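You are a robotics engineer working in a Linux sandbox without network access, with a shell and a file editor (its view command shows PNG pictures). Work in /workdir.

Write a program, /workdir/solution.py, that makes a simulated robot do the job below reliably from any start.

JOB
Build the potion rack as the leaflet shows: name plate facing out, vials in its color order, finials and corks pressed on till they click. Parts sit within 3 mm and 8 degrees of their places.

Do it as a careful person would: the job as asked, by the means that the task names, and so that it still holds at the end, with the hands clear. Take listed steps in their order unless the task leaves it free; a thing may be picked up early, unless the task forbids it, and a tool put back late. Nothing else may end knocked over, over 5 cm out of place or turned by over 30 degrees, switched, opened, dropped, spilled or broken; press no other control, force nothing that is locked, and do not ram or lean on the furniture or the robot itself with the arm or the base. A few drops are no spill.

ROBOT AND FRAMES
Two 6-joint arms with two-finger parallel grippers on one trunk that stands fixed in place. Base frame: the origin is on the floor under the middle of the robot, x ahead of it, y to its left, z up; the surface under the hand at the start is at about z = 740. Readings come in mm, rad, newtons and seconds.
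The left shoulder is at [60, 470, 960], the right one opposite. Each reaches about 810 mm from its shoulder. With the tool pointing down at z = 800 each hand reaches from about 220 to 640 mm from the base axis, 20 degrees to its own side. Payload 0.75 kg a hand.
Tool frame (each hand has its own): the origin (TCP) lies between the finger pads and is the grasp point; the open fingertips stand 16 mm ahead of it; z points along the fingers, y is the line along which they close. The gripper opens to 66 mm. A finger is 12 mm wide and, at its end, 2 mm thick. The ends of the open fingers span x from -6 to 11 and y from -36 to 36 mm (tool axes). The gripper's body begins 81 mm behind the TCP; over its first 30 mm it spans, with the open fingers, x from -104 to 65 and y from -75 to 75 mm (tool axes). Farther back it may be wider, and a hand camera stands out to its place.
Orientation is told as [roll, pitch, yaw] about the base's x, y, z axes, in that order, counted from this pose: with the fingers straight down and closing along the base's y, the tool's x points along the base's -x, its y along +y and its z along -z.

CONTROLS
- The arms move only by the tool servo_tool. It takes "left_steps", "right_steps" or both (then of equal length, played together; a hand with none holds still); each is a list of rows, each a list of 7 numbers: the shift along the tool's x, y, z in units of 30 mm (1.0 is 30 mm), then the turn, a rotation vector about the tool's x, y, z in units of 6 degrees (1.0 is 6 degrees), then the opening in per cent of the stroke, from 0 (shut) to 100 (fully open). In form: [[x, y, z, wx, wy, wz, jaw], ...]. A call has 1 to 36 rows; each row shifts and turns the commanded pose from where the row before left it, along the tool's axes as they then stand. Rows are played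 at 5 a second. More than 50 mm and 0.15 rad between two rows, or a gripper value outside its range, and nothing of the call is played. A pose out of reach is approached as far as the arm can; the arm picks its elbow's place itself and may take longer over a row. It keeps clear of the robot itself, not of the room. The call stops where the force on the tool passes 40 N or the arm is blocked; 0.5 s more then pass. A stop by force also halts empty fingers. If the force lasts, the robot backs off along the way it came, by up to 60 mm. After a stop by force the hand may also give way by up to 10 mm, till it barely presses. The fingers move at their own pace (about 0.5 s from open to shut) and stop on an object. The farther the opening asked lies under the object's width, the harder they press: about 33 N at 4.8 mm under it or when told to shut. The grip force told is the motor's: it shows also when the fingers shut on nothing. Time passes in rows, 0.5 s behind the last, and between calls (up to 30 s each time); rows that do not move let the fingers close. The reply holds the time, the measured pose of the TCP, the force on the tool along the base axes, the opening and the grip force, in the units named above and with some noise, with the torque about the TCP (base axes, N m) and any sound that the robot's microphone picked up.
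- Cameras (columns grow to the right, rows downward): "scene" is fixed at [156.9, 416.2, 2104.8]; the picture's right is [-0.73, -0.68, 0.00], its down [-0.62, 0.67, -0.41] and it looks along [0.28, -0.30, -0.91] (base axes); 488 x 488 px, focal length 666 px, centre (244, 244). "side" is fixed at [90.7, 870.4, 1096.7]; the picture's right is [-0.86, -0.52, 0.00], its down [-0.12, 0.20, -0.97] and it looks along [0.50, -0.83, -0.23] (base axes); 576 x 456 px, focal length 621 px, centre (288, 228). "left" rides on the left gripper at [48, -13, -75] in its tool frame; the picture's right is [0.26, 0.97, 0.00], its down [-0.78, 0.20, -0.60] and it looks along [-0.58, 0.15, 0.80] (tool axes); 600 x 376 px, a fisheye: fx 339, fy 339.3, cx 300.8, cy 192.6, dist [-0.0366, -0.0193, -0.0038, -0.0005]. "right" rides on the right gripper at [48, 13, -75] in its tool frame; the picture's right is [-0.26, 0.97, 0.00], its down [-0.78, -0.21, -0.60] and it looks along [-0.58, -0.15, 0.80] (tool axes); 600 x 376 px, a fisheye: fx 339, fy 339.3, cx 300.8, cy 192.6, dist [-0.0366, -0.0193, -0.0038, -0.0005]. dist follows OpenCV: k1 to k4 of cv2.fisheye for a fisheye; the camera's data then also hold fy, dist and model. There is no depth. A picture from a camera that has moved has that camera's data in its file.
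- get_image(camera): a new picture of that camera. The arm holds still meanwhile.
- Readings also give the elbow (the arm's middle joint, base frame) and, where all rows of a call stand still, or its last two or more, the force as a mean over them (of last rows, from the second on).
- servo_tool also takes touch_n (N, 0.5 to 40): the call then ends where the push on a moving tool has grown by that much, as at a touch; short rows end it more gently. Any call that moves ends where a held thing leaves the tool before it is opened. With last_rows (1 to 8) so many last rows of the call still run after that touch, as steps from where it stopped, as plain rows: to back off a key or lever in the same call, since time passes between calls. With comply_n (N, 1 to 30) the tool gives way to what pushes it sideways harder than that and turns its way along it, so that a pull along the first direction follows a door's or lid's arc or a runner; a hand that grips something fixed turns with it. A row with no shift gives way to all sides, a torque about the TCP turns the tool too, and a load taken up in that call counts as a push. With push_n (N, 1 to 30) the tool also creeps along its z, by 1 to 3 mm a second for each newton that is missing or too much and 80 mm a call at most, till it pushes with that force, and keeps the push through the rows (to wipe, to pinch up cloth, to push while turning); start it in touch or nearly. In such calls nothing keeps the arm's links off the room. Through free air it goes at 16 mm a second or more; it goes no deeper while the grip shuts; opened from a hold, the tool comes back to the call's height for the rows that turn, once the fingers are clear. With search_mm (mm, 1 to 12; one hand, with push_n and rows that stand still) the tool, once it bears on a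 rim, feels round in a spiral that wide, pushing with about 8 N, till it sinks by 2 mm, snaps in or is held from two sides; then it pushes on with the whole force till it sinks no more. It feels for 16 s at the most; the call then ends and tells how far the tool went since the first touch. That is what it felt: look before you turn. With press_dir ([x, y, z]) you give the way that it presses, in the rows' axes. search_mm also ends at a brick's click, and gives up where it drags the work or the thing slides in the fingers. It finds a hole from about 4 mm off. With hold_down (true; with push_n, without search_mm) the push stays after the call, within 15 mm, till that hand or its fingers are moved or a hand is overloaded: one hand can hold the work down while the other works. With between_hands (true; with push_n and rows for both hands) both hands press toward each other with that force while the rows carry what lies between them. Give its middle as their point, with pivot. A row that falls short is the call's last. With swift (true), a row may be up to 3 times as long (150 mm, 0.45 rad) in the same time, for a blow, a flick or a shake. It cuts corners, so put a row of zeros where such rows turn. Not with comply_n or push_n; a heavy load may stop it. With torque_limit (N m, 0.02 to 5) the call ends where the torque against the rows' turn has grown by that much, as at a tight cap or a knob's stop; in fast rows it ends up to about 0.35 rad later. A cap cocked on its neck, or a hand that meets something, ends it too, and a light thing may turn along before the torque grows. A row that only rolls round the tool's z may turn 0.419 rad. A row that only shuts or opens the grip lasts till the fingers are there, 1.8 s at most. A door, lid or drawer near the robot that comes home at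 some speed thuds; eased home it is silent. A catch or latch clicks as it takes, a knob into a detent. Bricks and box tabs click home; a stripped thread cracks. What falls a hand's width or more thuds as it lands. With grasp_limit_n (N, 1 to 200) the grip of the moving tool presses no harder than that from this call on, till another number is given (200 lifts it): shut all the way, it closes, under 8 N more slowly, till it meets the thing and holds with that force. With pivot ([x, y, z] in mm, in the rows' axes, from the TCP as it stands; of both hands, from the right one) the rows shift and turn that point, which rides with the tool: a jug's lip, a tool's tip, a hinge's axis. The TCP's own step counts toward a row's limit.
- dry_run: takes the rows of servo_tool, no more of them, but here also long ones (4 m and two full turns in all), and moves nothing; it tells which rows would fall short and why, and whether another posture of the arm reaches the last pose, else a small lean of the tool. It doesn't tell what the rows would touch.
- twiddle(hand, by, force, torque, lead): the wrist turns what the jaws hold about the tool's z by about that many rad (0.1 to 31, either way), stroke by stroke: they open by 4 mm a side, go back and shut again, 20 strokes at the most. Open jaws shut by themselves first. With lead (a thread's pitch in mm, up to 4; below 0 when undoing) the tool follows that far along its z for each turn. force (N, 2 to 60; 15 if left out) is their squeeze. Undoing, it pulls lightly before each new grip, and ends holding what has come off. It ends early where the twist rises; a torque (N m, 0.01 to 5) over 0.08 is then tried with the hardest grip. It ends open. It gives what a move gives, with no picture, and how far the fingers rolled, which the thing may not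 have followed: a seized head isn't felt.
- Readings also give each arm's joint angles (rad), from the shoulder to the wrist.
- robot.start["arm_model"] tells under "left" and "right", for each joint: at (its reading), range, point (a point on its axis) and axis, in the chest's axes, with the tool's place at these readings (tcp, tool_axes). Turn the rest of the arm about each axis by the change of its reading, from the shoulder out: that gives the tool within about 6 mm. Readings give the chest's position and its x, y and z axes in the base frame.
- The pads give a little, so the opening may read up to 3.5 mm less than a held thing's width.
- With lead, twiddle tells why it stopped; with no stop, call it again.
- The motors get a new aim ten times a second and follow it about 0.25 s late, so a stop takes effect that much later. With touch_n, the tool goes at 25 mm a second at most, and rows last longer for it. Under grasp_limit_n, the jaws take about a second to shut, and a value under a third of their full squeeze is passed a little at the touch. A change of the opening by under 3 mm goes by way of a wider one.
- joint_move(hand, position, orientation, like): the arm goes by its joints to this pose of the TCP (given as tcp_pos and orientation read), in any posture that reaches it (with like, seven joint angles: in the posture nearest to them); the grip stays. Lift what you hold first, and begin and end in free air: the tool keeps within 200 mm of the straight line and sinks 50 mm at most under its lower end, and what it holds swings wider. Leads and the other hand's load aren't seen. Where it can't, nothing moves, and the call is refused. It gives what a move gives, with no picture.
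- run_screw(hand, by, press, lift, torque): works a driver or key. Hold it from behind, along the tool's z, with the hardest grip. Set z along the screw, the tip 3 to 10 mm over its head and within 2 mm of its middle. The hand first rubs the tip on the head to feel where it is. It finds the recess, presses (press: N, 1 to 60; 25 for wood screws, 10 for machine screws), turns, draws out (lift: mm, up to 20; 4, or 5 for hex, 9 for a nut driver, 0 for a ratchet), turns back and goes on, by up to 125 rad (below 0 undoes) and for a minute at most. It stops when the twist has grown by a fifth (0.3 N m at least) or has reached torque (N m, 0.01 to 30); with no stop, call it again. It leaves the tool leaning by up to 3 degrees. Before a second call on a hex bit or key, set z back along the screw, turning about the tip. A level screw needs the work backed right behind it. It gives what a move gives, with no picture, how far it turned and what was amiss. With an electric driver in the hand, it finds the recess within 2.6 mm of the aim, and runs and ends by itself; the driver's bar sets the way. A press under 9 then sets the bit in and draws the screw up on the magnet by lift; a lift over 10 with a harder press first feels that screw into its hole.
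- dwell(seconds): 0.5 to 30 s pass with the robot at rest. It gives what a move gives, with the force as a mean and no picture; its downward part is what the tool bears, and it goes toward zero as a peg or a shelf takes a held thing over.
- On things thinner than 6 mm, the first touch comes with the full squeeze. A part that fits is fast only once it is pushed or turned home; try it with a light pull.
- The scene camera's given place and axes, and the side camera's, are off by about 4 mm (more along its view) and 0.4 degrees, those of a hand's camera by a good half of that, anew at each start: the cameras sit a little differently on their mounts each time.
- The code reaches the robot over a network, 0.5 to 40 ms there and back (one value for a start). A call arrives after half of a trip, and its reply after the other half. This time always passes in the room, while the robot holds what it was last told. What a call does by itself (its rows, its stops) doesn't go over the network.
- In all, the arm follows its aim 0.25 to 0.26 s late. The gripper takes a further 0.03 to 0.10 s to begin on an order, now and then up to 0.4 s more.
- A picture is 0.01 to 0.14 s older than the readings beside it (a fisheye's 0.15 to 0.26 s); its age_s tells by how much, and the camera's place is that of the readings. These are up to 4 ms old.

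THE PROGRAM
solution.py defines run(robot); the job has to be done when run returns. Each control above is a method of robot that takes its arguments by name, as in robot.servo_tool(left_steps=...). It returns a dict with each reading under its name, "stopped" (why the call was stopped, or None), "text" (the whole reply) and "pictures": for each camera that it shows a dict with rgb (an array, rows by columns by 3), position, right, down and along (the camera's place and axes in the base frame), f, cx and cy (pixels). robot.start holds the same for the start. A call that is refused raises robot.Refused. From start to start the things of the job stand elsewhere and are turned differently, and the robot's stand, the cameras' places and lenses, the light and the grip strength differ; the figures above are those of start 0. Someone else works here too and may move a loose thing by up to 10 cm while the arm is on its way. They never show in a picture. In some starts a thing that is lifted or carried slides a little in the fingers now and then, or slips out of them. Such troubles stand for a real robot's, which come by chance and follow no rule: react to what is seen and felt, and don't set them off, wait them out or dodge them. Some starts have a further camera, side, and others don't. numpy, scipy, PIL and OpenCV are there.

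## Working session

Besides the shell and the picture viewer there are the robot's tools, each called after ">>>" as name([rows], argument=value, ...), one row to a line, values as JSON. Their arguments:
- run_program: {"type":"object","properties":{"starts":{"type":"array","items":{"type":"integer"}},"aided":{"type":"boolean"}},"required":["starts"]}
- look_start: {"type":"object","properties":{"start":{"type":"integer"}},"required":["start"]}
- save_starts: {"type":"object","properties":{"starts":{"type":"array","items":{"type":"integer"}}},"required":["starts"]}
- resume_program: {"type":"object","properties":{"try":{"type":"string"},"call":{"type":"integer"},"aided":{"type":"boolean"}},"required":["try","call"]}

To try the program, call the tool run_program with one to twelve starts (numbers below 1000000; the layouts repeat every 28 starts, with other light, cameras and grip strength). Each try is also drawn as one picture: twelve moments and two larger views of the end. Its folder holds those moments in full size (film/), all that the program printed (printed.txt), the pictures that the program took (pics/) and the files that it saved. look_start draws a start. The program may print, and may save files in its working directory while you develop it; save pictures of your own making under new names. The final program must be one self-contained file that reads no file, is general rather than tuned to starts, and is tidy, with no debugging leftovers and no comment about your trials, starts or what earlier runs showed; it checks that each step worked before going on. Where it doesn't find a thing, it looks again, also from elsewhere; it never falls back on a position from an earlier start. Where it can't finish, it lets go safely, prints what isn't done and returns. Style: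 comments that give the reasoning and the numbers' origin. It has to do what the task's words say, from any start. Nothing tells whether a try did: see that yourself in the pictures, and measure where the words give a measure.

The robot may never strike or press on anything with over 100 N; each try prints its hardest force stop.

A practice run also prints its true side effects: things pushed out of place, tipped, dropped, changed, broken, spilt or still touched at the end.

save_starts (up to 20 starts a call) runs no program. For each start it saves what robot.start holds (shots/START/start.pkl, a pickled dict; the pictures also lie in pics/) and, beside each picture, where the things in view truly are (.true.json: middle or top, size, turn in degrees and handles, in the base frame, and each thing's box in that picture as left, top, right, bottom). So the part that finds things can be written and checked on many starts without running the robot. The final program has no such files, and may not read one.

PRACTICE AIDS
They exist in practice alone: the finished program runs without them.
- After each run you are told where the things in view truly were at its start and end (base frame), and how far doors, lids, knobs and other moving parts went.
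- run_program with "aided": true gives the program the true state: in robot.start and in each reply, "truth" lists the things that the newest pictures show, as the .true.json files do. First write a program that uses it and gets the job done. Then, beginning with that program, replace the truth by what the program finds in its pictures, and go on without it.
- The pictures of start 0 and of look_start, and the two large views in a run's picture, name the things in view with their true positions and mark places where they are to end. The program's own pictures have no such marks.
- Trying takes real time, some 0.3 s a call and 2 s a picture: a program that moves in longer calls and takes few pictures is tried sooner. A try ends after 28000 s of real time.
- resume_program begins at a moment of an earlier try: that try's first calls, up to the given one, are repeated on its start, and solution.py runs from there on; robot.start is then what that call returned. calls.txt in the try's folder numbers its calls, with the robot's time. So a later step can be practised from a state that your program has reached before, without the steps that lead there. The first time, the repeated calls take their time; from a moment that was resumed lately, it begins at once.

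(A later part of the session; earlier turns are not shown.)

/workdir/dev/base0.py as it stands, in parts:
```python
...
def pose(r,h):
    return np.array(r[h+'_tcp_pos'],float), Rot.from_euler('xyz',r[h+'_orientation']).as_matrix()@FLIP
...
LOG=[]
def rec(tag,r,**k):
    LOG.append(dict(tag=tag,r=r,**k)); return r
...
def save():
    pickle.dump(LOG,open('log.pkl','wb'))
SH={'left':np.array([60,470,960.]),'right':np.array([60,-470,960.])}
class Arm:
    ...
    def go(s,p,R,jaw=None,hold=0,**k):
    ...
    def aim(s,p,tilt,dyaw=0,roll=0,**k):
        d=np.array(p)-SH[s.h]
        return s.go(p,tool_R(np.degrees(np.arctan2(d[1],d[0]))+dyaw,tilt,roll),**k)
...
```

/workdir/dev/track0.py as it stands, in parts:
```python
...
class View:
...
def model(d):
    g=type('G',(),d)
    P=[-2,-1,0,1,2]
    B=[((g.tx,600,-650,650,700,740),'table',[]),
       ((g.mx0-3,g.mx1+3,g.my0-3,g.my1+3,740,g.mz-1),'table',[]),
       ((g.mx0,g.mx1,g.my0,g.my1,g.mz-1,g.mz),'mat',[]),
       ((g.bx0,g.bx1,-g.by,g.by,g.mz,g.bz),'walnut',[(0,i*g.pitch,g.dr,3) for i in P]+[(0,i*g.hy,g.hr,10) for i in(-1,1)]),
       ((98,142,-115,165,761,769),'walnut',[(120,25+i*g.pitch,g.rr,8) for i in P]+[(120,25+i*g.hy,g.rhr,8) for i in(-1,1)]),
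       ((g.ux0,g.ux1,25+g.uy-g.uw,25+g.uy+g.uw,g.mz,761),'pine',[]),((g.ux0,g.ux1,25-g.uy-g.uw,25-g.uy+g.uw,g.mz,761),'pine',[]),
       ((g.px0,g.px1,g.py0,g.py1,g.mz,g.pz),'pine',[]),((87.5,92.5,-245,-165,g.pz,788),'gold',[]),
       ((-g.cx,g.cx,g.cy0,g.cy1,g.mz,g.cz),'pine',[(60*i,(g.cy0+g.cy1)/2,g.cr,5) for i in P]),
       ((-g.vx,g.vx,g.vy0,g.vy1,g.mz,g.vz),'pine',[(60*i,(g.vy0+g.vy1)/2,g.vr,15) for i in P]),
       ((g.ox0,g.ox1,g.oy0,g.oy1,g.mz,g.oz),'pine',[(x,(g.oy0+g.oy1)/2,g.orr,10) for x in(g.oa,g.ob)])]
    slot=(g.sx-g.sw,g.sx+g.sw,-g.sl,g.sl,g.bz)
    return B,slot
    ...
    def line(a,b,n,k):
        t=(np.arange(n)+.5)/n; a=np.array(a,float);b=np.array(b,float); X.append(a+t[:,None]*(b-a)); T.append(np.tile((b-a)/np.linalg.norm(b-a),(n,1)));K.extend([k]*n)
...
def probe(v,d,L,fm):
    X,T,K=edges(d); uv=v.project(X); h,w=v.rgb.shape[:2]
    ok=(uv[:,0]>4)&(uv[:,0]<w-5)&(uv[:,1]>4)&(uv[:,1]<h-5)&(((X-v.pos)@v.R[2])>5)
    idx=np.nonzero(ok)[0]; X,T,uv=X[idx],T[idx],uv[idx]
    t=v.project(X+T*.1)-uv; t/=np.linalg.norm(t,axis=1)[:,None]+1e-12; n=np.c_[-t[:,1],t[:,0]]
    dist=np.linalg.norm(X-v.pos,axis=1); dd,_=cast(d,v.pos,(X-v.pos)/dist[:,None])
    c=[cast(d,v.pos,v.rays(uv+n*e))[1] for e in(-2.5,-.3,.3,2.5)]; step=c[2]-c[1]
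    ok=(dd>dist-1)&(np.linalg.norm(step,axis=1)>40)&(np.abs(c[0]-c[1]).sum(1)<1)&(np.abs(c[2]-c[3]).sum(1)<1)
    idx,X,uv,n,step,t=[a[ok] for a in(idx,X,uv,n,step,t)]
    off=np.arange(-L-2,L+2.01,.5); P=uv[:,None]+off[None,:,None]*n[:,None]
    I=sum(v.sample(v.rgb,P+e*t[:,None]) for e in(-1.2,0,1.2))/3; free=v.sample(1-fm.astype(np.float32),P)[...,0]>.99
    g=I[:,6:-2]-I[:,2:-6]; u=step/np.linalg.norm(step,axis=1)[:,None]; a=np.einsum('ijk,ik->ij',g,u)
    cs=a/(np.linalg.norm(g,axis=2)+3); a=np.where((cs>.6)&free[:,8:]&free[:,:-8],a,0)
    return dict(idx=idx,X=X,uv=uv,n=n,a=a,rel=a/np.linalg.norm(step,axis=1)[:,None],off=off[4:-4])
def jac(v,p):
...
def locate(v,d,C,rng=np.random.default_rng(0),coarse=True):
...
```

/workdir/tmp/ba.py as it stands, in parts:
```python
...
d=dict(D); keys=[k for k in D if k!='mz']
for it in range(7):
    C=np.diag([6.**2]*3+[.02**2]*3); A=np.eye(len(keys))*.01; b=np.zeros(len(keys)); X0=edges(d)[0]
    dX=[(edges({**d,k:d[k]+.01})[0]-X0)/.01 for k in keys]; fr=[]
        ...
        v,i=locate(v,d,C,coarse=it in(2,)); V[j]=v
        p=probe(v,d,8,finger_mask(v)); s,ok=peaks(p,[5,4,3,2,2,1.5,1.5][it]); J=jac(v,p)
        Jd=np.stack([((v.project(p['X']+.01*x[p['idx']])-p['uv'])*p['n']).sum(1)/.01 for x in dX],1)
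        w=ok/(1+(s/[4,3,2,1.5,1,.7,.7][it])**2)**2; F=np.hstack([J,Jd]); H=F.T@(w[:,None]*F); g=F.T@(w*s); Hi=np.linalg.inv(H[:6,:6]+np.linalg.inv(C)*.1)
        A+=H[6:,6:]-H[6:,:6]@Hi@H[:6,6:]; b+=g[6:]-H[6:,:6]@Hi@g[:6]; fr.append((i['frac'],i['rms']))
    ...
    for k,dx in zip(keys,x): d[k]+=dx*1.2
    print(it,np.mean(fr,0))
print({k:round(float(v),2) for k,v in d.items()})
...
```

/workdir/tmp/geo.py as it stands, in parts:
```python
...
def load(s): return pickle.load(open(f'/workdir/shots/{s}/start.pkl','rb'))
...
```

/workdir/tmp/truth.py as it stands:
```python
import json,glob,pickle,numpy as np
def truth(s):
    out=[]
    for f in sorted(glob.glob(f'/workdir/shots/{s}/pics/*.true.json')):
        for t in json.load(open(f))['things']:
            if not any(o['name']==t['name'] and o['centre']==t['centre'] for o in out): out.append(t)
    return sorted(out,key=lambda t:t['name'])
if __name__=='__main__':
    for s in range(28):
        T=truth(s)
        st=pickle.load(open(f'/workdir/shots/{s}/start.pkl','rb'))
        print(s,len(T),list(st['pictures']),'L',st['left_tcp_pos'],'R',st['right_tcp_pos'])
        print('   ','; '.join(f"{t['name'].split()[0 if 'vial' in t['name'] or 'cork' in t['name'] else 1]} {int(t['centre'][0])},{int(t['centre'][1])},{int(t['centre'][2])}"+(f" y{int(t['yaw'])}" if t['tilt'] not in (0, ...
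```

View /workdir/tmp/a.png

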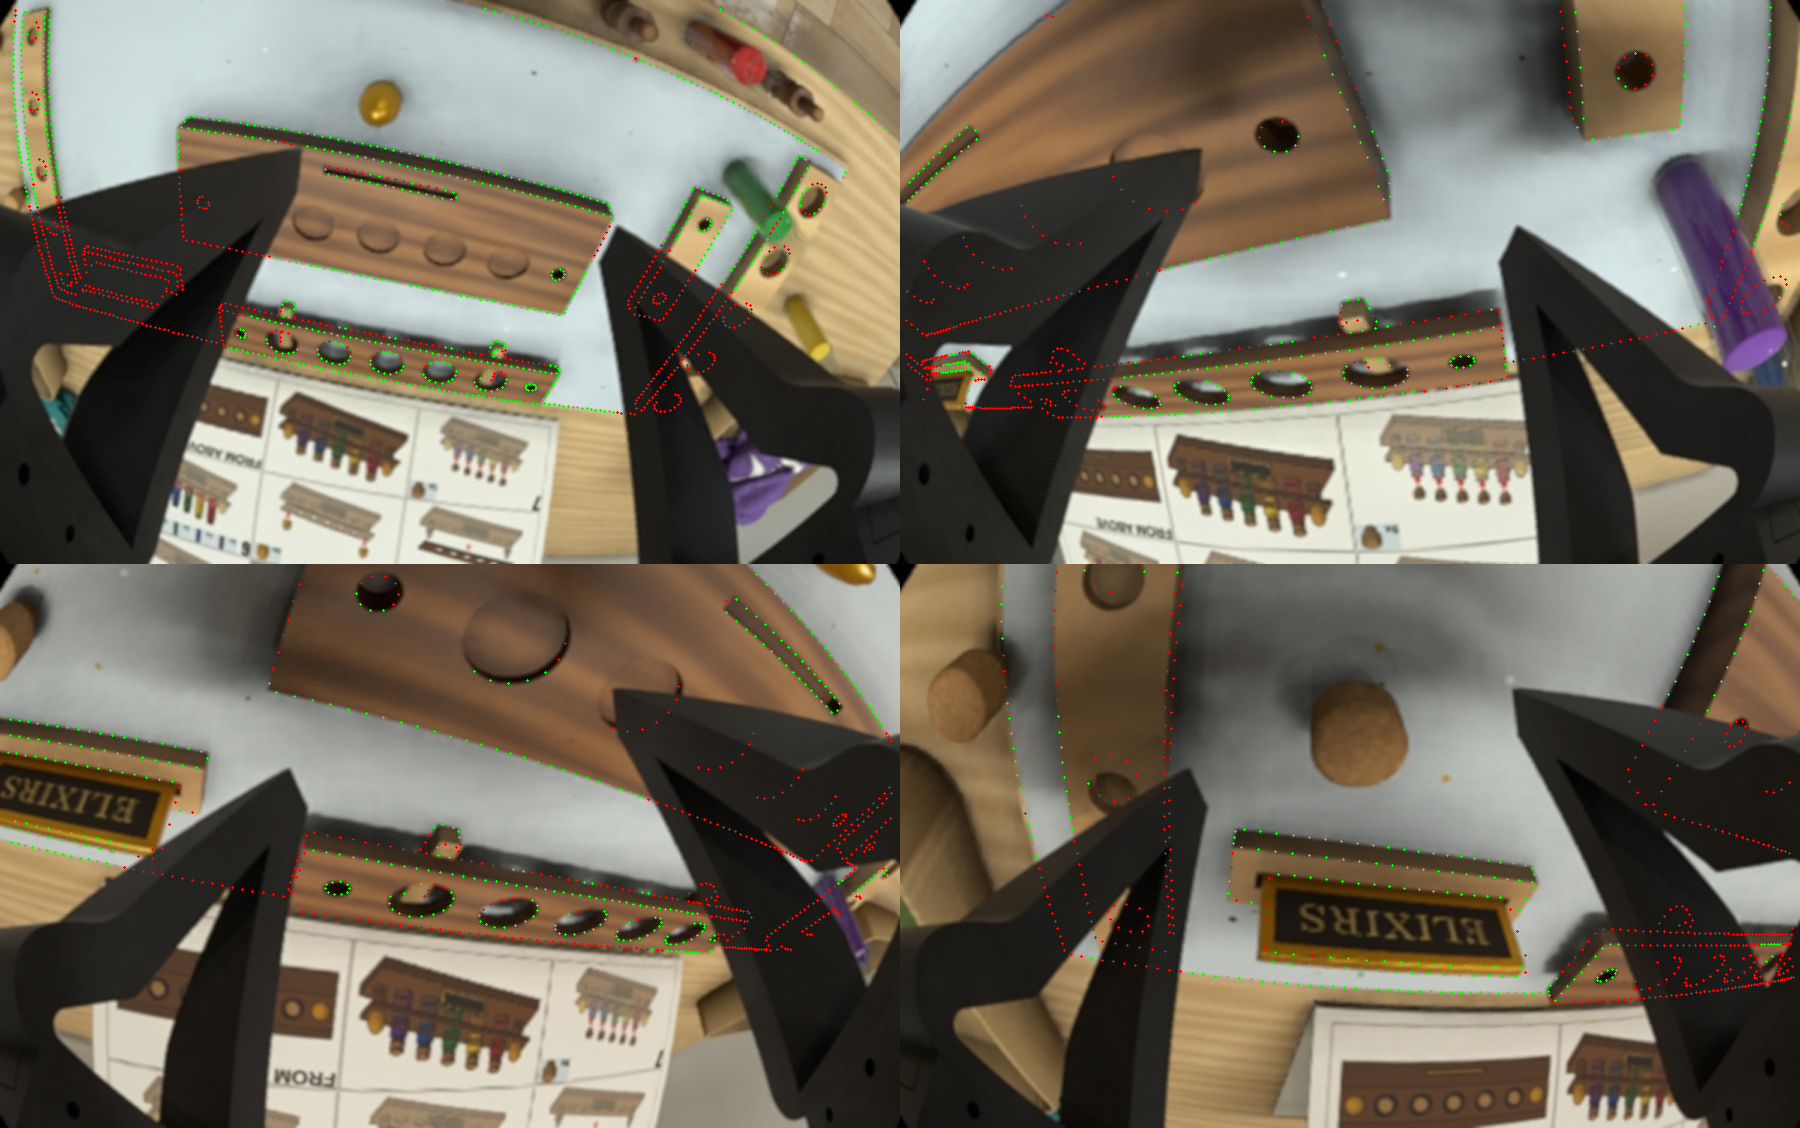

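```bash
cd /workdir; python3 - <<'E'
import re
s=open('dev/track0.py').read()
a=s.index('D=dict('); b=s.index('COL=')
s=s[:a]+'''D=dict(mx0=-152,mx1=161,my0=-327,my1=327,mz=751,bx0=-54,bx1=34.5,by=140,bz=768.5,pitch=43,dr=13.4,hy=122,hr=4.8,sx=-40.5,sw=2.8,sl=40.4,
 rr=13.5,rhr=4.9,ux0=90,ux1=150,uy=85,uw=5,px0=78,px1=102,py0=-255,py1=-155,pz=759,cx=138,cw=15,cyc=-290,cz=758,cr=8,vx=142,vw=22,vz=767,vr=13.8,ox0=-85,ox1=25,oyc=210,ow=15,oz=763,oa=5,ob=-65,orr=5.2,tx=-206,hx=0)
'''+s[b:]
s=s.replace("((-g.cx,g.cx,g.cy0,g.cy1,g.mz,g.cz),'pine',[(60*i,(g.cy0+g.cy1)/2,g.cr,5)","((5-g.cx,5+g.cx,g.cyc-g.cw,g.cyc+g.cw,g.mz,g.cz),'pine',[(5+60*i,g.cyc,g.cr,4)")
s=s.replace("((-g.vx,g.vx,g.vy0,g.vy1,g.mz,g.vz),'pine',[(60*i,(g.vy0+g.vy1)/2,g.vr,15)","((5-g.vx,5+g.vx,290-g.vw,290+g.vw,g.mz,g.vz),'pine',[(5+60*i,290,g.vr,13)")
s=s.replace("g.oy0,g.oy1,g.mz,g.oz),'pine',[(x,(g.oy0+g.oy1)/2,","g.oyc-g.ow,g.oyc+g.ow,g.mz,g.oz),'pine',[(x,g.oyc,")
s=s.replace("[(0,i*g.pitch,g.dr,3) for i in P]+[(0,i*g.hy","[(g.hx,i*g.pitch,g.dr,3) for i in P]+[(g.hx,i*g.hy")
s=s.replace("return dict(idx=idx,","return dict(lum=u.sum(1)/1.73,idx=idx,")
open('dev/track0.py','w').write(s)
s=open('tmp/ba.py').read()
s=s.replace("A=np.eye(len(keys))*.01; b=np.zeros(len(keys))","A=np.eye(len(keys)+1)*.01; b=np.zeros(len(keys)+1)").replace("F=np.hstack([J,Jd])","F=np.hstack([J,Jd,np.sign(p['lum'])[:,None]])").replace("print(it,np.mean(fr,0))","print(it,np.mean(fr,0),x[-1])").replace("range(7)","range(9)").replace("[5,4,3,2,2,1.5,1.5]","[3,3,3,2,2,1.5,1.5,1.5,1.5]").replace("[4,3,2,1.5,1,.7,.7]","[2,2,2,1.5,1,1,1,1,1]")
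open('tmp/ba.py','w').write(s)
E
time OMP_NUM_THREADS=1 python3 tmp/ba.py
```

```text
0 [0.81279895 0.38059162] -0.19193813153849035
1 [0.84001825 0.35819733] -0.19553641454689724
2 [0.83890409 0.35405821] -0.19554289554588927
3 [0.83880792 0.35397584] -0.19583206407054818
4 [0.83845832 0.35550855] -0.18346988532247388
5 [0.8371273  0.35521764] -0.18327571239492849
6 [0.83700633 0.35475534] -0.18307098683499334
7 [0.83684972 0.35507406] -0.18277655400091422
8 [0.83699078 0.35461067] -0.18285332644871743
{'mx0': -150.31, 'mx1': 160.66, 'my0': -326.26, 'my1': 325.97, 'mz': 751.0, 'bx0': -52.88, 'bx1': 35.09, 'by': 139.91, 'bz': 768.91, 'pitch': 42.98, 'dr': 13.68, 'hy': 121.96, 'hr': 5.18, 'sx': -39.76, 'sw': 2.89, 'sl': 40.47, 'rr': 13.64, 'rhr': 5.19, 'ux0': 90.43, 'ux1': 150.36, 'uy': 84.99, 'uw': 4.71, 'px0': 78.55, 'px1': 102.3, 'py0': -255.19, 'py1': -155.27, 'pz': 759.23, 'cx': 140.09, 'cw': 15.03, 'cyc': -290.38, 'cz': 758.57, 'cr': 7.71, 'vx': 144.74, 'vw': 22.03, 'vz': 766.86, 'vr': 14.04, 'ox0': -84.73, 'ox1': 25.05, 'oyc': 210.04, 'ow': 14.94, 'oz': 763.78, 'oa': 5.08, 'ob': -64.95, 'orr': 5.62, 'tx': -203.91, 'hx': 0.13}
real	2m5.490s
user	2m4.541s
sys	0m1.168s
```

```bash
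cd /workdir
cat > dev/kin0.py <<'E'
import numpy as np
from scipy.spatial.transform import Rotation as Rot
def rz(a): c,s=np.cos(a),np.sin(a); return np.array([[c,-s,0],[s,c,0],[0,0,1.]])
def ry(a): c,s=np.cos(a),np.sin(a); return np.array([[c,0,s],[0,1,0],[-s,0,c]])
UP=np.hypot(300,60); BEND=np.arctan2(60,300)
# q: azimuth, shoulder, elbow, roll, pitch, roll ; frame z along link
def fk(q,L3=199.7):
    A=rz(q[0]); e=A@ry(q[1]+BEND)@[0,0,UP]; F=A@ry(q[1]+q[2]); w=e+F[:,2]*300
    R=F@rz(q[3])@ry(q[4])@rz(q[5]); return w+R[:,2]*L3,R,e,w
def ik(p,R,L3=199.7):
    w=p-R[:,2]*L3; az=np.arctan2(w[1],w[0]); d=np.linalg.norm(w)
    b=np.arccos(np.clip((d*d-UP**2-300**2)/(2*UP*300),-1,1)); up=np.arctan2(np.hypot(w[0],w[1]),w[2])-np.arctan2(300*np.sin(b),UP+300*np.cos(b))
    M=(rz(az)@ry(up+b)).T@R
    return np.array([az,up-BEND,b+BEND,np.arctan2(M[1,2],M[0,2]),np.arccos(np.clip(M[2,2],-1,1)),np.arctan2(M[2,1],-M[2,0])])
E
cat > tmp/t2.py <<'E'
import sys,time; sys.path[:0]=['dev','tmp']
from track0 import *; from kin0 import *; from base0 import pose,SH
np.set_printoptions(precision=3,suppress=True,linewidth=200)
out=pickle.load(open('tmp/loc004.pkl','rb')); d,V=pickle.load(open('tmp/ba.pkl','rb')); O=np.array([530,35,0.])
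E=[e for i,(e,v,_) in enumerate(out) if i not in(20,37)]
for e,v in zip(E,V):
    h=e['h']; p,R=pose(e['read'],h); q=ik(p-SH[h],R); qc=ik(e['p']-SH[h],e['R'])
    Rc=v.R0@R; tc=R.T@(v.pos0+O-p)
    Rt=v.R.T@Rc; pt=v.pos+O-Rt@tc; qt=ik(pt-SH[h],Rt)
    el=np.array(e['read'][h+'_elbow'])-SH[h]
    print(h[0],np.degrees(q).round(0),'cmd-read',np.degrees(qc-q).round(1),'true-read',np.degrees(qt-q).round(1),'dTCP',(pt-p).round(1), 'elb',np.degrees([np.arctan2(el[1],el[0])-q[0],np.arctan2(np.hypot(*el[:2]),el[2])-BEND-q[1]]).round(1))
print(q,e['read'][h+'_joint angles'],Rc,tc)
E
python3 tmp/t2.py
```

```text
l [-38.  16.  81.  -0.  83.   0.] cmd-read [-0.1 -0.7  0.1  0.3  0.3 -0. ] true-read [-2.8 -0.6  1.   3.9 -2.6 -2.6] dTCP [-1.3 -8.7 -0.6] elb [-0.1 -0. ]
l [-38.  16.  82.  -0.  83. -39.] cmd-read [-0.1 -0.6 -0.1  0.4  0.2 -0.5] true-read [-2.6 -0.8  1.4  3.9 -2.9 -2.3] dTCP [-1.4 -7.6 -0.9] elb [0.2 0. ]
l [-50.  38.  52.  -0.  90. -50.] cmd-read [-0.   0.3 -0.3  0.3  0.1  0. ] true-read [-2.5 -0.8  1.9  3.9 -3.2 -2.2] dTCP [ -4.8 -10.   -1.7] elb [ 0.1 -0.5]
l [-48.  45.  51.  -0.  85. -50.] cmd-read [ 0.  -0.   0.6  0.2 -0.9 -0.1] true-read [-2.4 -1.   2.4  3.8 -3.6 -2. ] dTCP [-4.7 -9.6 -2.1] elb [0.2 0.1]
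l [-41.  39.  63.  -0.  69.  -0.] cmd-read [ 0.  -1.5  0.9  0.1 -0.6  0.3] true-read [-2.4 -0.7  1.8  4.  -3.2 -2.3] dTCP [ -4.8 -10.9  -0.9] elb [-0.6 -0.1]
l [-41.  43.  61.  -0.  51.   0.] cmd-read [ 0.2  0.1  0.1  0.4 -0.7 -0.1] true-read [-2.5 -0.7  2.   4.5 -3.4 -2.6] dTCP [ -7.9 -13.2   0.4] elb [-0.1  0.2]
l [-41.  46.  63.  -0.  46.   0.] cmd-read [ 0.2  0.1  1.1  0.4 -0.9 -0.1] true-read [-2.5 -0.5  1.7  4.6 -3.3 -2.8] dTCP [ -8.3 -14.2   0.3] elb [ 0.3 -0.4]
l [-45.  52.  61.  -0.  33.  -0.] cmd-read [ 0.1  0.2 -0.   0.1 -0.5  0. ] true-read [-2.5 -0.3  1.5  5.2 -3.3 -3.1] dTCP [-12.1 -15.9   0.8] elb [-0.4  0.1]
l [-36.  43.  75.  -1.  42.   1.] cmd-read [-0.1 -1.3  0.   0.6  0.7 -0.5] true-read [-2.5 -0.4  1.6  4.6 -3.4 -2.8] dTCP [ -6.3 -13.8  -0.5] elb [ 0.  -0.1]
l [-30.  42.  77.  -1.  47.   1.] cmd-read [-0.3 -1.4  0.2  0.8  0.4 -0.6] true-read [-2.4 -0.5  1.8  4.3 -3.4 -2.4] dTCP [ -4.2 -12.3  -0.9] elb [0.1 0.1]
l [-33.  42.  75.  10.  51. -38.] cmd-read [-0.1  0.1 -0.8  0.4  0.5 -0. ] true-read [-2.4 -0.4  1.4  4.4 -2.9 -2.9] dTCP [ -3.2 -13.9   0.3] elb [-0.5 -0.2]
l [-31.  37.  75.  -1.  54.   0.] cmd-read [-0.  -1.2 -0.7  0.6  0.3 -0.3] true-read [-2.4 -0.9  2.2  4.  -3.7 -2.4] dTCP [ -4.1 -11.5  -0.5] elb [-0.7  0.2]
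l [-29.  45.  64.  -1.  37.   0.] cmd-read [ 0.1  0.4 -0.6  1.  -0.3 -0.4] true-read [-2.2 -0.7  1.7  4.4 -2.8 -2.3] dTCP [ -7.2 -14.9   1.9] elb [-0.  -0.5]
l [-35.  54.  55.  13.  32. -21.] cmd-read [-0.1  0.4 -0.5  1.5 -0.  -1.2] true-read [-1.1  6.1 -9.6 -5.3  2.   6.7] dTCP [  4.6 -30.5 -10.8] elb [0.1 0.3]
l [-32.  44.  59.  11.  56. -27.] cmd-read [ 0.  -1.6  0.5  0.6 -0.1 -0.5] true-read [-2.1 -0.7  1.6  4.  -2.6 -2. ] dTCP [ -3.9 -13.3   3. ] elb [0.1 0.2]
l [-16.  32.  70.  -1.  78.  -0.] cmd-read [-0.  -1.2 -0.1  0.5  0.7  0.2] true-read [-2.1 -1.1  2.2  3.9 -3.  -1.8] dTCP [-0.4 -5.6 -1. ] elb [-0.3 -0.2]
l [-21.  11. 103.  -1.  67.   0.] cmd-read [-0.1 -0.9  0.3  0.7  0.3 -0.3] true-read [-2.3 -0.9  1.4  3.8 -2.7 -2.1] dTCP [ 0.7 -4.6 -0.7] elb [-1.3 -0.1]
l [-27.  -4. 121.  -1.  63.   0.] cmd-read [-0.2 -0.5  0.2  0.6  0.3 -0.4] true-read [-2.8 -0.7  1.1  3.9 -2.7 -2.6] dTCP [ 1.7 -4.6 -1. ] elb [ 0.2 -0.3]
l [-45.   9. 106.  -0.  65.  -0.] cmd-read [-0.2  0.9 -0.8  0.2  0.4  0. ] true-read [-3.  -0.2  0.6  3.9 -2.6 -2.8] dTCP [-1.6 -9.8 -1.1] elb [1.  0.5]
l [ -3. -11. 115.  -1.  77.  28.] cmd-read [-0.6 -0.4 -0.1  0.8  0.5 -0.8] true-read [-2.4 -1.6  1.1  4.1 -1.7 -2.1] dTCP [0.2 1.7 3.1] elb [-158.3   -0. ]
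l [ -3. -11. 115.  -1.  77.  28.] cmd-read [-0.9 -0.4 -0.1  1.1  0.1 -1. ] true-read [-2.2 -1.4  0.9  4.  -1.6 -1.8] dTCP [0.9 2.4 2.6] elb [-67.5   0.3]
r [38. 15. 82.  0. 83.  0.] cmd-read [-0.   0.4 -0.6 -0.1  0.2 -0.2] true-read [-1.3  1.  -1.6  1.7  1.7 -0.8] dTCP [ 3.4 -2.7  0.3] elb [-0.2  0.3]
r [38. 15. 82.  0. 83. 40.] cmd-read [-0.   0.2 -0.3 -0.1 -0.   0.3] true-read [-1.7  1.1 -1.7  1.6  2.2 -1.3] dTCP [ 4.8 -5.8  0.8] elb [0. 0.]
r [50. 38. 52.  0. 90. 40.] cmd-read [-0.   0.5 -0.6  0.   0.   0. ] true-read [-1.5  1.  -1.9  1.7  2.2 -1. ] dTCP [ 5.7 -6.5  1. ] elb [-0.8  0.4]
r [45. 38. 64. -0. 78. 40.] cmd-read [-0.  -0.4  0.5  0.1 -0.2  0. ] true-read [-1.5  1.  -2.   1.7  2.5 -1.1] dTCP [ 5.1 -6.4  1.2] elb [-0.9 -0.4]
r [42. 38. 64. -0. 68.  0.] cmd-read [-0.1  0.2  0.1  0.1 -0.1 -0.2] true-read [-1.4  1.6 -3.2  2.   3.2 -0.9] dTCP [ 5.8 -3.7  1.1] elb [-0.4  0.4]
r [45. 56. 38. -0. 62.  0.] cmd-read [-0.1 -0.4  0.9  0.1 -1.2 -0.1] true-read [-1.2  2.9 -6.   2.   4.5 -0.6] dTCP [ 6.5 -4.   0.2] elb [ 0.  -0.2]
r [48. 59. 44. -0. 37.  0.] cmd-read [ 0.   0.1  0.7  0.3 -0.6 -0.1] true-read [-1.2  1.7 -4.   2.4  3.5 -1. ] dTCP [ 8.2 -4.8  0.2] elb [-0.1  0.1]
r [44. 50. 66.  0. 30. -0.] cmd-read [-0.  -1.7  0.3 -0.2 -0.   0.1] true-read [-1.3  1.1 -2.6  2.8  2.8 -1.6] dTCP [ 8.2 -5.1 -0.5] elb [-0.3 -0. ]
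r [40. 52. 55.  0. 53. -0.] cmd-read [-0.   0.   0.1 -0.3 -0.3  0.4] true-read [-1.2  1.6 -3.4  2.1  3.1 -0.9] dTCP [ 6.2 -4.2  0.1] elb [-0.3 -0.2]
r [ 43.  52.  59. -12.  48.  29.] cmd-read [ 0.1 -2.   1.1 -0.8 -0.6  0.8] true-read [-1.3  1.1 -2.5  2.2  2.5 -1.2] dTCP [ 6.7 -7.  -0.9] elb [ 0.4 -0.2]
r [29. 52. 50.  0. 63.  0.] cmd-read [ 0.  -0.2  0.3 -0.1 -0.4 -0.2] true-read [-1.2  2.4 -5.   1.9  4.1 -0.7] dTCP [ 5.5 -4.3  0.1] elb [ 0.1 -0. ]
r [ 25.  53.  50.  16.  64. -50.] cmd-read [-0.  -0.1  0.2 -0.4 -0.3  0. ] true-read [-0.9  2.9 -5.6  2.   4.4  0.1] dTCP [ 4.9 -0.2  0.7] elb [0.3 0.1]
r [35. 65. 30.  0. 51. -0.] cmd-read [-0.1 -0.4  1.  -0.3 -1.2  0.1] true-read [ -1.2   8.7 -18.4   2.1  12.1  -0.2] dTCP [ 6.6 -4.9  0.7] elb [0.1 0.2]
r [29. 48. 65.  0. 57. -0.] cmd-read [ 0.  -1.5  0.6 -0.5 -0.1  0.3] true-read [-1.2  1.7 -3.2  1.9  3.  -0.9] dTCP [ 5.5 -4.1 -0.6] elb [ 0.2 -0.3]
r [20. 41. 79.  1. 51. -0.] cmd-read [ 0.1 -1.8  1.1 -0.5 -0.8  0.3] true-read [-1.2  1.4 -2.7  1.8  2.8 -0.8] dTCP [ 4.6 -4.3 -0.7] elb [-0.1 -0.3]
r [ 21.  20. 119.   1.  31.  -1.] cmd-read [ 0.2 -0.8  0.8 -1.1 -0.4  0.8] true-read [-1.5  1.1 -2.1  1.9  2.6 -1.5] dTCP [ 5.5 -4.4 -0.3] elb [-0.   0.3]
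r [ 22.  16. 134.   9.   1.  -9.] cmd-read [  -0.3   -0.9    1.   170.9   -0.7 -171.4] true-read [ -1.6   0.4  -1.7  13.6   3.1 -13.1] dTCP [ 5.2 -4.7  0.2] elb [ 0.6 -0.3]
r [ 46.  18. 106.  -0.  56.   0.] cmd-read [-0.   0.3 -0.4  0.1  0.4 -0.3] true-read [-1.5  0.8 -1.5  1.8  2.1 -1.1] dTCP [ 4.4 -2.8  1.2] elb [0.4 0.1]
r [ 46.  25. 108.  -0.  47.   0.] cmd-read [-0.   0.4  0.7  0.2 -0.3 -0.3] true-read [-1.5  0.7 -1.6  2.   2.3 -1.2] dTCP [ 4.4 -3.   1.2] elb [0.4 0.1]
r [ 46.  18. 131.   2.   2.  -3.] cmd-read [ 0.2 -0.9  0.8 -2.5 -0.6  2.7] true-read [ -1.3   0.3  -1.   10.4   1.9 -10. ] dTCP [ 5.5 -4.  -0.8] elb [0.6 0.6]
r [56. 32. 99.  0. 29. -0.] cmd-read [ 0.1  0.4 -0.8 -0.2  0.6  0.4] true-read [-1.2  0.2 -1.2  3.   2.4 -1.8] dTCP [ 3.7 -3.   1.6] elb [-0.7  0.1]
r [52. 51. 58. -0. 51. -0.] cmd-read [-0.1  0.3 -0.5  0.2  0.   0.2] true-read [-1.2  1.2 -2.7  2.1  2.9 -0.9] dTCP [ 6.4 -3.8  0.7] elb [-0.1 -0. ]
[ 0.907  0.882  1.017 -0.004  0.898 -0.003] [0.908, 0.883, 0.0, 1.016, -0.003, 0.899, -0.003] [[-0.256  0.967  0.   ]
 [-0.776 -0.206 -0.596]
 [-0.576 -0.153  0.803]] [ 47.503  12.808 -74.73 ]
```

```bash
cd /workdir; cat > tmp/t3.py <<'E'
import sys,time; sys.path[:0]=['dev','tmp']
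from track0 import *; from kin0 import *; from base0 import pose,SH
from scipy.optimize import least_squares
np.set_printoptions(precision=2,suppress=True,linewidth=200)
out=pickle.load(open('tmp/loc004.pkl','rb')); d,V=pickle.load(open('tmp/ba.pkl','rb')); O=np.array([530,35,0.])
E=[e for i,(e,v,_) in enumerate(out) if i not in(20,37)]
for h in('left','right'):
    data=[]
    for k,(e,v) in enumerate(zip(E,V)):
        if e['h']!=h or k==13: continue
        p,R=pose(e['read'],h); Rc=v.R0@R; tc=R.T@(v.pos0+O-p)
        j=np.array(e['read'][h+'_joint angles'])[[0,1,3,4,5,6]]; 
        if h=='left': j*=[-1,1,1,-1,1,-1]
        qc=ik(e['p']-SH[h],e['R'])
        _,i=locate(v,d,np.diag([6.**2]*3+[.02**2]*3),coarse=False)
        data.append((j,Rc,tc,v,np.clip((qc-j)/.004,-1,1),i['H'],R,p))
    print(h,'fk check',np.abs([fk(j)[0]+SH[h]-p for j,*_,p in data]).max(0))
    def res(x,raw=False):
        r=[]
        for j,Rc,tc,v,sg,H,R0,p0 in data:
            _,_,e,w=fk(j); p=fk(j)[0]; u=np.array([np.cos(j[0]),np.sin(j[0]),0])
            g=np.array([0,(p@u+w@u+e@u)/1500,((p-e)@u+(w-e)@u)/700,0,(p-w)@u/200,0])
            pn,Rn,_,_=fk(j); p,R,_,_=fk(j+x[:6]*.01+x[15:21]*g*.01+x[21:27]*sg*.01)
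            R=R@Rn.T@R0; p=p-pn+p0
            pc=p+x[6:9]+R@(tc+x[9:12])-O; Rcam=Rc@Rot.from_rotvec(x[12:15]*.01).as_matrix()@R.T
            dd=np.r_[pc-v.pos,Rot.from_matrix(Rcam.T@v.R).as_rotvec()]
            if raw: r.append(np.r_[dd[:3]+np.cross(dd[3:],-R@tc),np.degrees(dd[3:])])
            else: r.append(np.linalg.cholesky(np.linalg.inv(np.linalg.inv(H)*4+np.diag([.3**2]*3+[.002**2]*3))).T@dd)
        return np.array(r) if raw else np.r_[np.ravel(r),x/sig]
    for name,sig in(('off+shift',np.r_[[5]*6,[20]*3,[2]*3,[.4]*3,[1e-3]*12]),('+tool',np.r_[[5]*6,[20]*3,[20]*3,[4]*3,[1e-3]*12]),('+sag',np.r_[[5]*6,[20]*3,[2]*3,[.4]*3,[2]*6,[1e-3]*6]),('+back',np.r_[[5]*6,[20]*3,[2]*3,[.4]*3,[2]*6,[1]*6])):
        s=least_squares(res,np.zeros(27),loss='soft_l1'); r=res(s.x,True); x=s.x
        print(name,round(s.cost,1),'rms',r.std(0),'\n  off',x[:6]*.573,'base',x[6:9],'tool',x[9:12],x[12:15]*.573,'sag',x[15:21]*.573,'back',x[21:]*.573)
E
python3 tmp/t3.py
```

```text
left fk check [0.64 0.76 0.65]
off+shift 16.9 rms [0.35 0.39 0.8  0.12 0.16 0.09] 
  off [-1.45  0.68 -1.3   3.82 -1.52 -1.13] base [-10.89  -1.99  -2.62] tool [ 0.34 -0.66  0.45] [-0.02  0.08  0.  ] sag [ 0.  0.  0. -0.  0. -0.] back [ 0.  0.  0.  0. -0.  0.]
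+tool 16.7 rms [0.35 0.39 0.8  0.12 0.16 0.09] 
  off [-1.45  0.68 -1.31  3.82 -1.51 -0.76] base [-10.86  -1.96  -2.52] tool [ 0.28 -1.02  0.53] [-0.02  0.09  0.37] sag [ 0.  0.  0. -0.  0. -0.] back [ 0.  0.  0.  0. -0.  0.]
+sag 15.5 rms [0.33 0.35 0.82 0.11 0.15 0.09] 
  off [-1.46  0.23 -1.09  3.84 -1.5  -1.15] base [-10.64  -2.21  -4.31] tool [-0.03 -0.56 -0.19] [-0.02  0.02  0.  ] sag [ 0.    0.3  -0.08  0.   -0.07 -0.  ] back [ 0.  0. -0.  0. -0.  0.]
+back 14.9 rms [0.33 0.34 0.8  0.11 0.15 0.09] 
  off [-1.46  0.25 -1.    3.77 -1.51 -1.14] base [-10.66  -2.25  -4.29] tool [-0.01 -0.49 -0.22] [-0.04  0.02  0.  ] sag [ 0.    0.28 -0.19  0.   -0.08 -0.  ] back [ 0.01  0.02  0.01  0.09 -0.01  0.03]
right fk check [0.73 0.78 0.86]
off+shift 51.1 rms [1.11 0.33 0.7  0.13 0.24 0.13] 
  off [-0.51  0.07 -0.2   1.43  1.73  0.03] base [ 4.7  -1.66  1.58] tool [-3.6  -1.87  1.66] [ 0.3   0.25 -0.01] sag [-0. -0. -0.  0. -0.  0.] back [-0. -0.  0. -0. -0. -0.]
+tool 48.1 rms [1.12 0.3  0.7  0.13 0.25 0.13] 
  off [-0.51  0.09 -0.22  1.42  1.76  0.06] base [ 4.57 -1.61  1.79] tool [-3.65 -1.96  1.81] [0.32 0.29 0.02] sag [-0. -0. -0.  0. -0.  0.] back [ 0. -0.  0. -0. -0. -0.]
+sag 47.8 rms [1.02 0.36 0.7  0.14 0.26 0.13] 
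  off [-0.52 -0.22  0.16  1.44  1.91  0.02] base [ 4.34 -1.78 -0.31] tool [-4.   -1.88  0.19] [ 0.31  0.21 -0.01] sag [ 0.    0.38 -0.64 -0.   -0.31  0.  ] back [ 0. -0.  0. -0. -0. -0.]
+back 42.8 rms [1.07 0.34 0.55 0.14 0.26 0.13] 
  off [-0.51 -0.13  0.07  1.42  1.77  0.03] base [ 4.56 -1.75 -0.38] tool [-4.07 -1.8  -0.04] [ 0.32  0.15 -0.01] sag [-0.    0.21 -0.34  0.   -0.45  0.  ] back [-0.01 -0.07 -0.06 -0.01 -0.08 -0.02]
```

```bash
cd /workdir
cat dev/base0.py dev/kin0.py > solution.py; cat >> solution.py <<'E'
def run(robot):
    L=Arm(robot,'left');R=Arm(robot,'right')
    L.aim([300,420,1000],0)
    def jgo(A,q,hold=0):
        p,Rm,_,_=fk(q); A.go(p+SH[A.h],Rm,hold=hold); LOG[-1]['q']=q.copy()
    for A,tgt,tilt in((R,[530,-40,880],25),(R,[380,-250,870],0)):
        A.aim(tgt,tilt,hold=2); q=ik(A.p-SH[A.h],A.R); s=np.radians([.5,1,1,1,1,1])
        for step,n in((.1,26),(-.1,34),(.4,10),(-.4,10),(3,1),(-3,1),(6,1),(-6,1)):
            for i in range(n):
                q=q+s*step*[1,1,-1,1,1,1]; jgo(A,q)
        r=robot.dwell(seconds=3); rec('go',r,h=A.h,p=A.p,R=A.R,q=q)
    r=robot.joint_move(hand='right',position=[400,-200,950],orientation=[0,-.3,.6]); print(r['text'][:900])
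    save()
E
```

```text
(no output)
```

>>> run_program(starts=[3], aided=true)

```text
start 3: the program ran to its end; ended at 140 s after 174 calls; force stops 0; side effects: none; picture: runs/005_start3/film.png
truly, at the start (base frame, mm): name plate middle [520.0, -170.0, 771.0], turned -90.0 degrees; rack rail middle [550.0, 60.0, 765.0], turned -90.0 degrees; turned post middle [321.0, 375.0, 773.0], turned 119.0 degrees; turned post middle [604.0, 344.0, 773.0], turned 115.0 degrees; red vial middle [248.0, 118.0, 784.0], turned 34.0 degrees; yellow vial middle [500.0, 172.0, 795.0], turned -18.0 degrees; green vial middle [292.0, 210.0, 795.0], turned 106.0 degrees; blue vial middle [252.0, 58.0, 784.0], turned -18.0 degrees; purple vial middle [563.0, 269.0, 795.0], turned 102.0 degrees; acorn finial middle [282.0, -52.0, 766.0], turned -45.0 degrees; acorn finial middle [625.0, -233.0, 755.0], turned -148.0 degrees; cork stopper middle [584.0, -136.0, 763.0], turned -117.0 degrees; cork stopper middle [575.0, -293.0, 763.0], turned -128.0 degrees; cork stopper middle [269.0, -315.0, 752.0], turned -143.0 degrees; cork stopper middle [280.0, -154.0, 763.0], turned -56.0 degrees; cork stopper middle [400.0, -311.0, 752.0], turned -120.0 degrees
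truly, at the end (base frame, mm): name plate middle [520.0, -170.0, 771.0], turned -90.0 degrees; rack rail middle [550.0, 60.0, 765.0], turned -90.0 degrees; turned post middle [321.0, 375.0, 773.0], turned 119.0 degrees; turned post middle [604.0, 344.0, 773.0], turned 115.0 degrees; red vial middle [248.0, 118.0, 784.0], turned 34.0 degrees; yellow vial middle [500.0, 172.0, 795.0], turned -18.0 degrees; green vial middle [292.0, 210.0, 795.0], turned 106.0 degrees; blue vial middle [252.0, 58.0, 784.0], turned -18.0 degrees; purple vial middle [563.0, 269.0, 795.0], turned 102.0 degrees; acorn finial middle [282.0, -52.0, 766.0], turned -45.0 degrees; acorn finial middle [625.0, -233.0, 755.0], turned -148.0 degrees; cork stopper middle [584.0, -136.0, 763.0], turned -117.0 degrees; cork stopper middle [575.0, -293.0, 763.0], turned -128.0 degrees; cork stopper middle [269.0, -315.0, 752.0], turned -143.0 degrees; cork stopper middle [280.0, -154.0, 763.0], turned -56.0 degrees; cork stopper middle [400.0, -311.0, 752.0], turned -120.0 degrees
t: 139.9
left_tcp_pos: [299.5, 418.9, 998.4]
left_orientation: [-0.009, -0.004, -0.201]
left_ft_force: [0.8, 0.0, 0.6]
left_moment: [0.01, -0.03, 0.01]
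left_width: 66.0
left_finger_force: 0.0
left_joint angles: [0.202, -0.358, 0.0, 2.142, 0.009, 1.354, 0.0]
left_elbow: [11.0, 479.8, 1262.4]
right_tcp_pos: [394.6, -203.8, 933.3]
right_orientation: [-0.003, -0.257, 0.601]
right_ft_force: [0.0, 0.3, -2.3]
right_moment: [-0.04, 0.08, -0.05]
right_width: 65.9
right_finger_force: 0.1
right_joint angles: [0.684, 0.147, 0.0, 1.841, -0.031, 0.901, 0.099]
right_elbow: [140.5, -404.0, 1248.0]
chest position: [0.0, -0.0, 959.9]
chest axes: [[1.0, 0.0, 0.0], [0.0, 1.0, 0.0], [0.0, 0.0, 1.0]]
```

```bash
cd /workdir; python3 -c "import matplotlib; print(matplotlib.__version__)"; cat > tmp/plot.py <<'E'
import numpy as np, cv2
def plot(series,w=600,h=260,title='',xy=False):
    im=np.full((h,w,3),255,np.uint8); cols=[(200,0,0),(0,0,220),(0,150,0),(150,0,150),(0,150,200),(0,0,0)]
    S=[(np.array(s[0],float),np.array(s[1],float)) if xy else (np.arange(len(s)),np.array(s,float)) for s in series]
    x0,x1=min(s[0].min() for s in S),max(s[0].max() for s in S); y0,y1=min(s[1].min() for s in S),max(s[1].max() for s in S)
    f=lambda x,y:(int(50+(x-x0)/(x1-x0+1e-9)*(w-60)),int(h-20-(y-y0)/(y1-y0+1e-9)*(h-40)))
    for y in np.linspace(y0,y1,5): cv2.line(im,f(x0,y),f(x1,y),(220,220,220)); cv2.putText(im,f'{y:.2f}',(0,f(x0,y)[1]),0,.4,(0,0,0))
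    for x in np.linspace(x0,x1,5): cv2.putText(im,f'{x:.2f}',(f(x,y0)[0]-20,h-4),0,.4,(0,0,0))
    for (x,y),c in zip(S,cols*5):
        P=np.array([f(a,b) for a,b in zip(x,y)])
        if not xy: cv2.polylines(im,[P],False,c)
        for p in P: cv2.circle(im,tuple(map(int,p)),1+xy,c,-1)
    cv2.putText(im,title,(60,14),0,.5,(0,0,0)); return im
def grid(ims,cols,out):
    while len(ims)%cols: ims.append(np.zeros_like(ims[0]))
    cv2.imwrite(out,np.vstack([np.hstack(ims[i:i+cols]) for i in range(0,len(ims),cols)]))
E
cat > tmp/t4.py <<'E'
import sys,time; sys.path[:0]=['dev','tmp']
from kin0 import *; from base0 import *; from plot import *
np.set_printoptions(precision=2,suppress=True,linewidth=200)
log=[e for e in pickle.load(open('runs/005_start3/log.pkl','rb')) if 'q' in e]
def Jac(q):
    p,R,_,_=fk(q); return np.array([np.r_[(fk(q+e*1e-5)[0]-p)*1e2,Rot.from_matrix(fk(q+e*1e-5)[1]@R.T).as_rotvec()*1e5] for e in np.eye(6)]).T
Qc=np.array([e['q'] for e in log]); Q=np.array([ik(pose(e['r'],'right')[0]-SH['right'],pose(e['r'],'right')[1]) for e in log])
T=np.array([Jac(q).T@np.r_[e['r']['right_ft_force'],e['r']['right_moment']] for q,e in zip(Q,log)])
ims=[]
for j in range(6):
    ims.append(plot([np.degrees(Qc[:80,j]-Qc[0,j]),np.degrees(Q[:80,j]-Qc[0,j])],h=230,title=f'j{j}'))
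    ims.append(plot([np.degrees(Qc[:,j]-Q[:,j])],h=230,title='cmd-read'))
    ims.append(plot([(np.degrees(Qc[a:b,j]-Q[a:b,j]),T[a:b,j]) for a,b in((0,85),(85,170))],xy=True,h=230,title='torque'))
    print(j,np.polyfit((Qc-Q)[:85,j],T[:85,j],1),np.polyfit((Qc-Q)[85:,j],T[85:,j],1))
grid(ims,3,'tmp/a.png')
E
python3 tmp/t4.py
```

```text
0 [-6.11  0.05] [-6.94  0.01]
1 [3.9  0.29] [0.72 0.16]
2 [-140.32    0.76] [-180.6    -0.13]
3 [-7.19 -0.  ] [-17.88  -0.07]
4 [73.5   0.42] [109.64  -0.32]
5 [-3.38 -0.01] [-5.09  0.01]Traceback (most recent call last):
  File "<string>", line 1, in <module>
    import matplotlib; print(matplotlib.__version__)
    ^^^^^^^^^^^^^^^^^
ModuleNotFoundError: No module named 'matplotlib'
```

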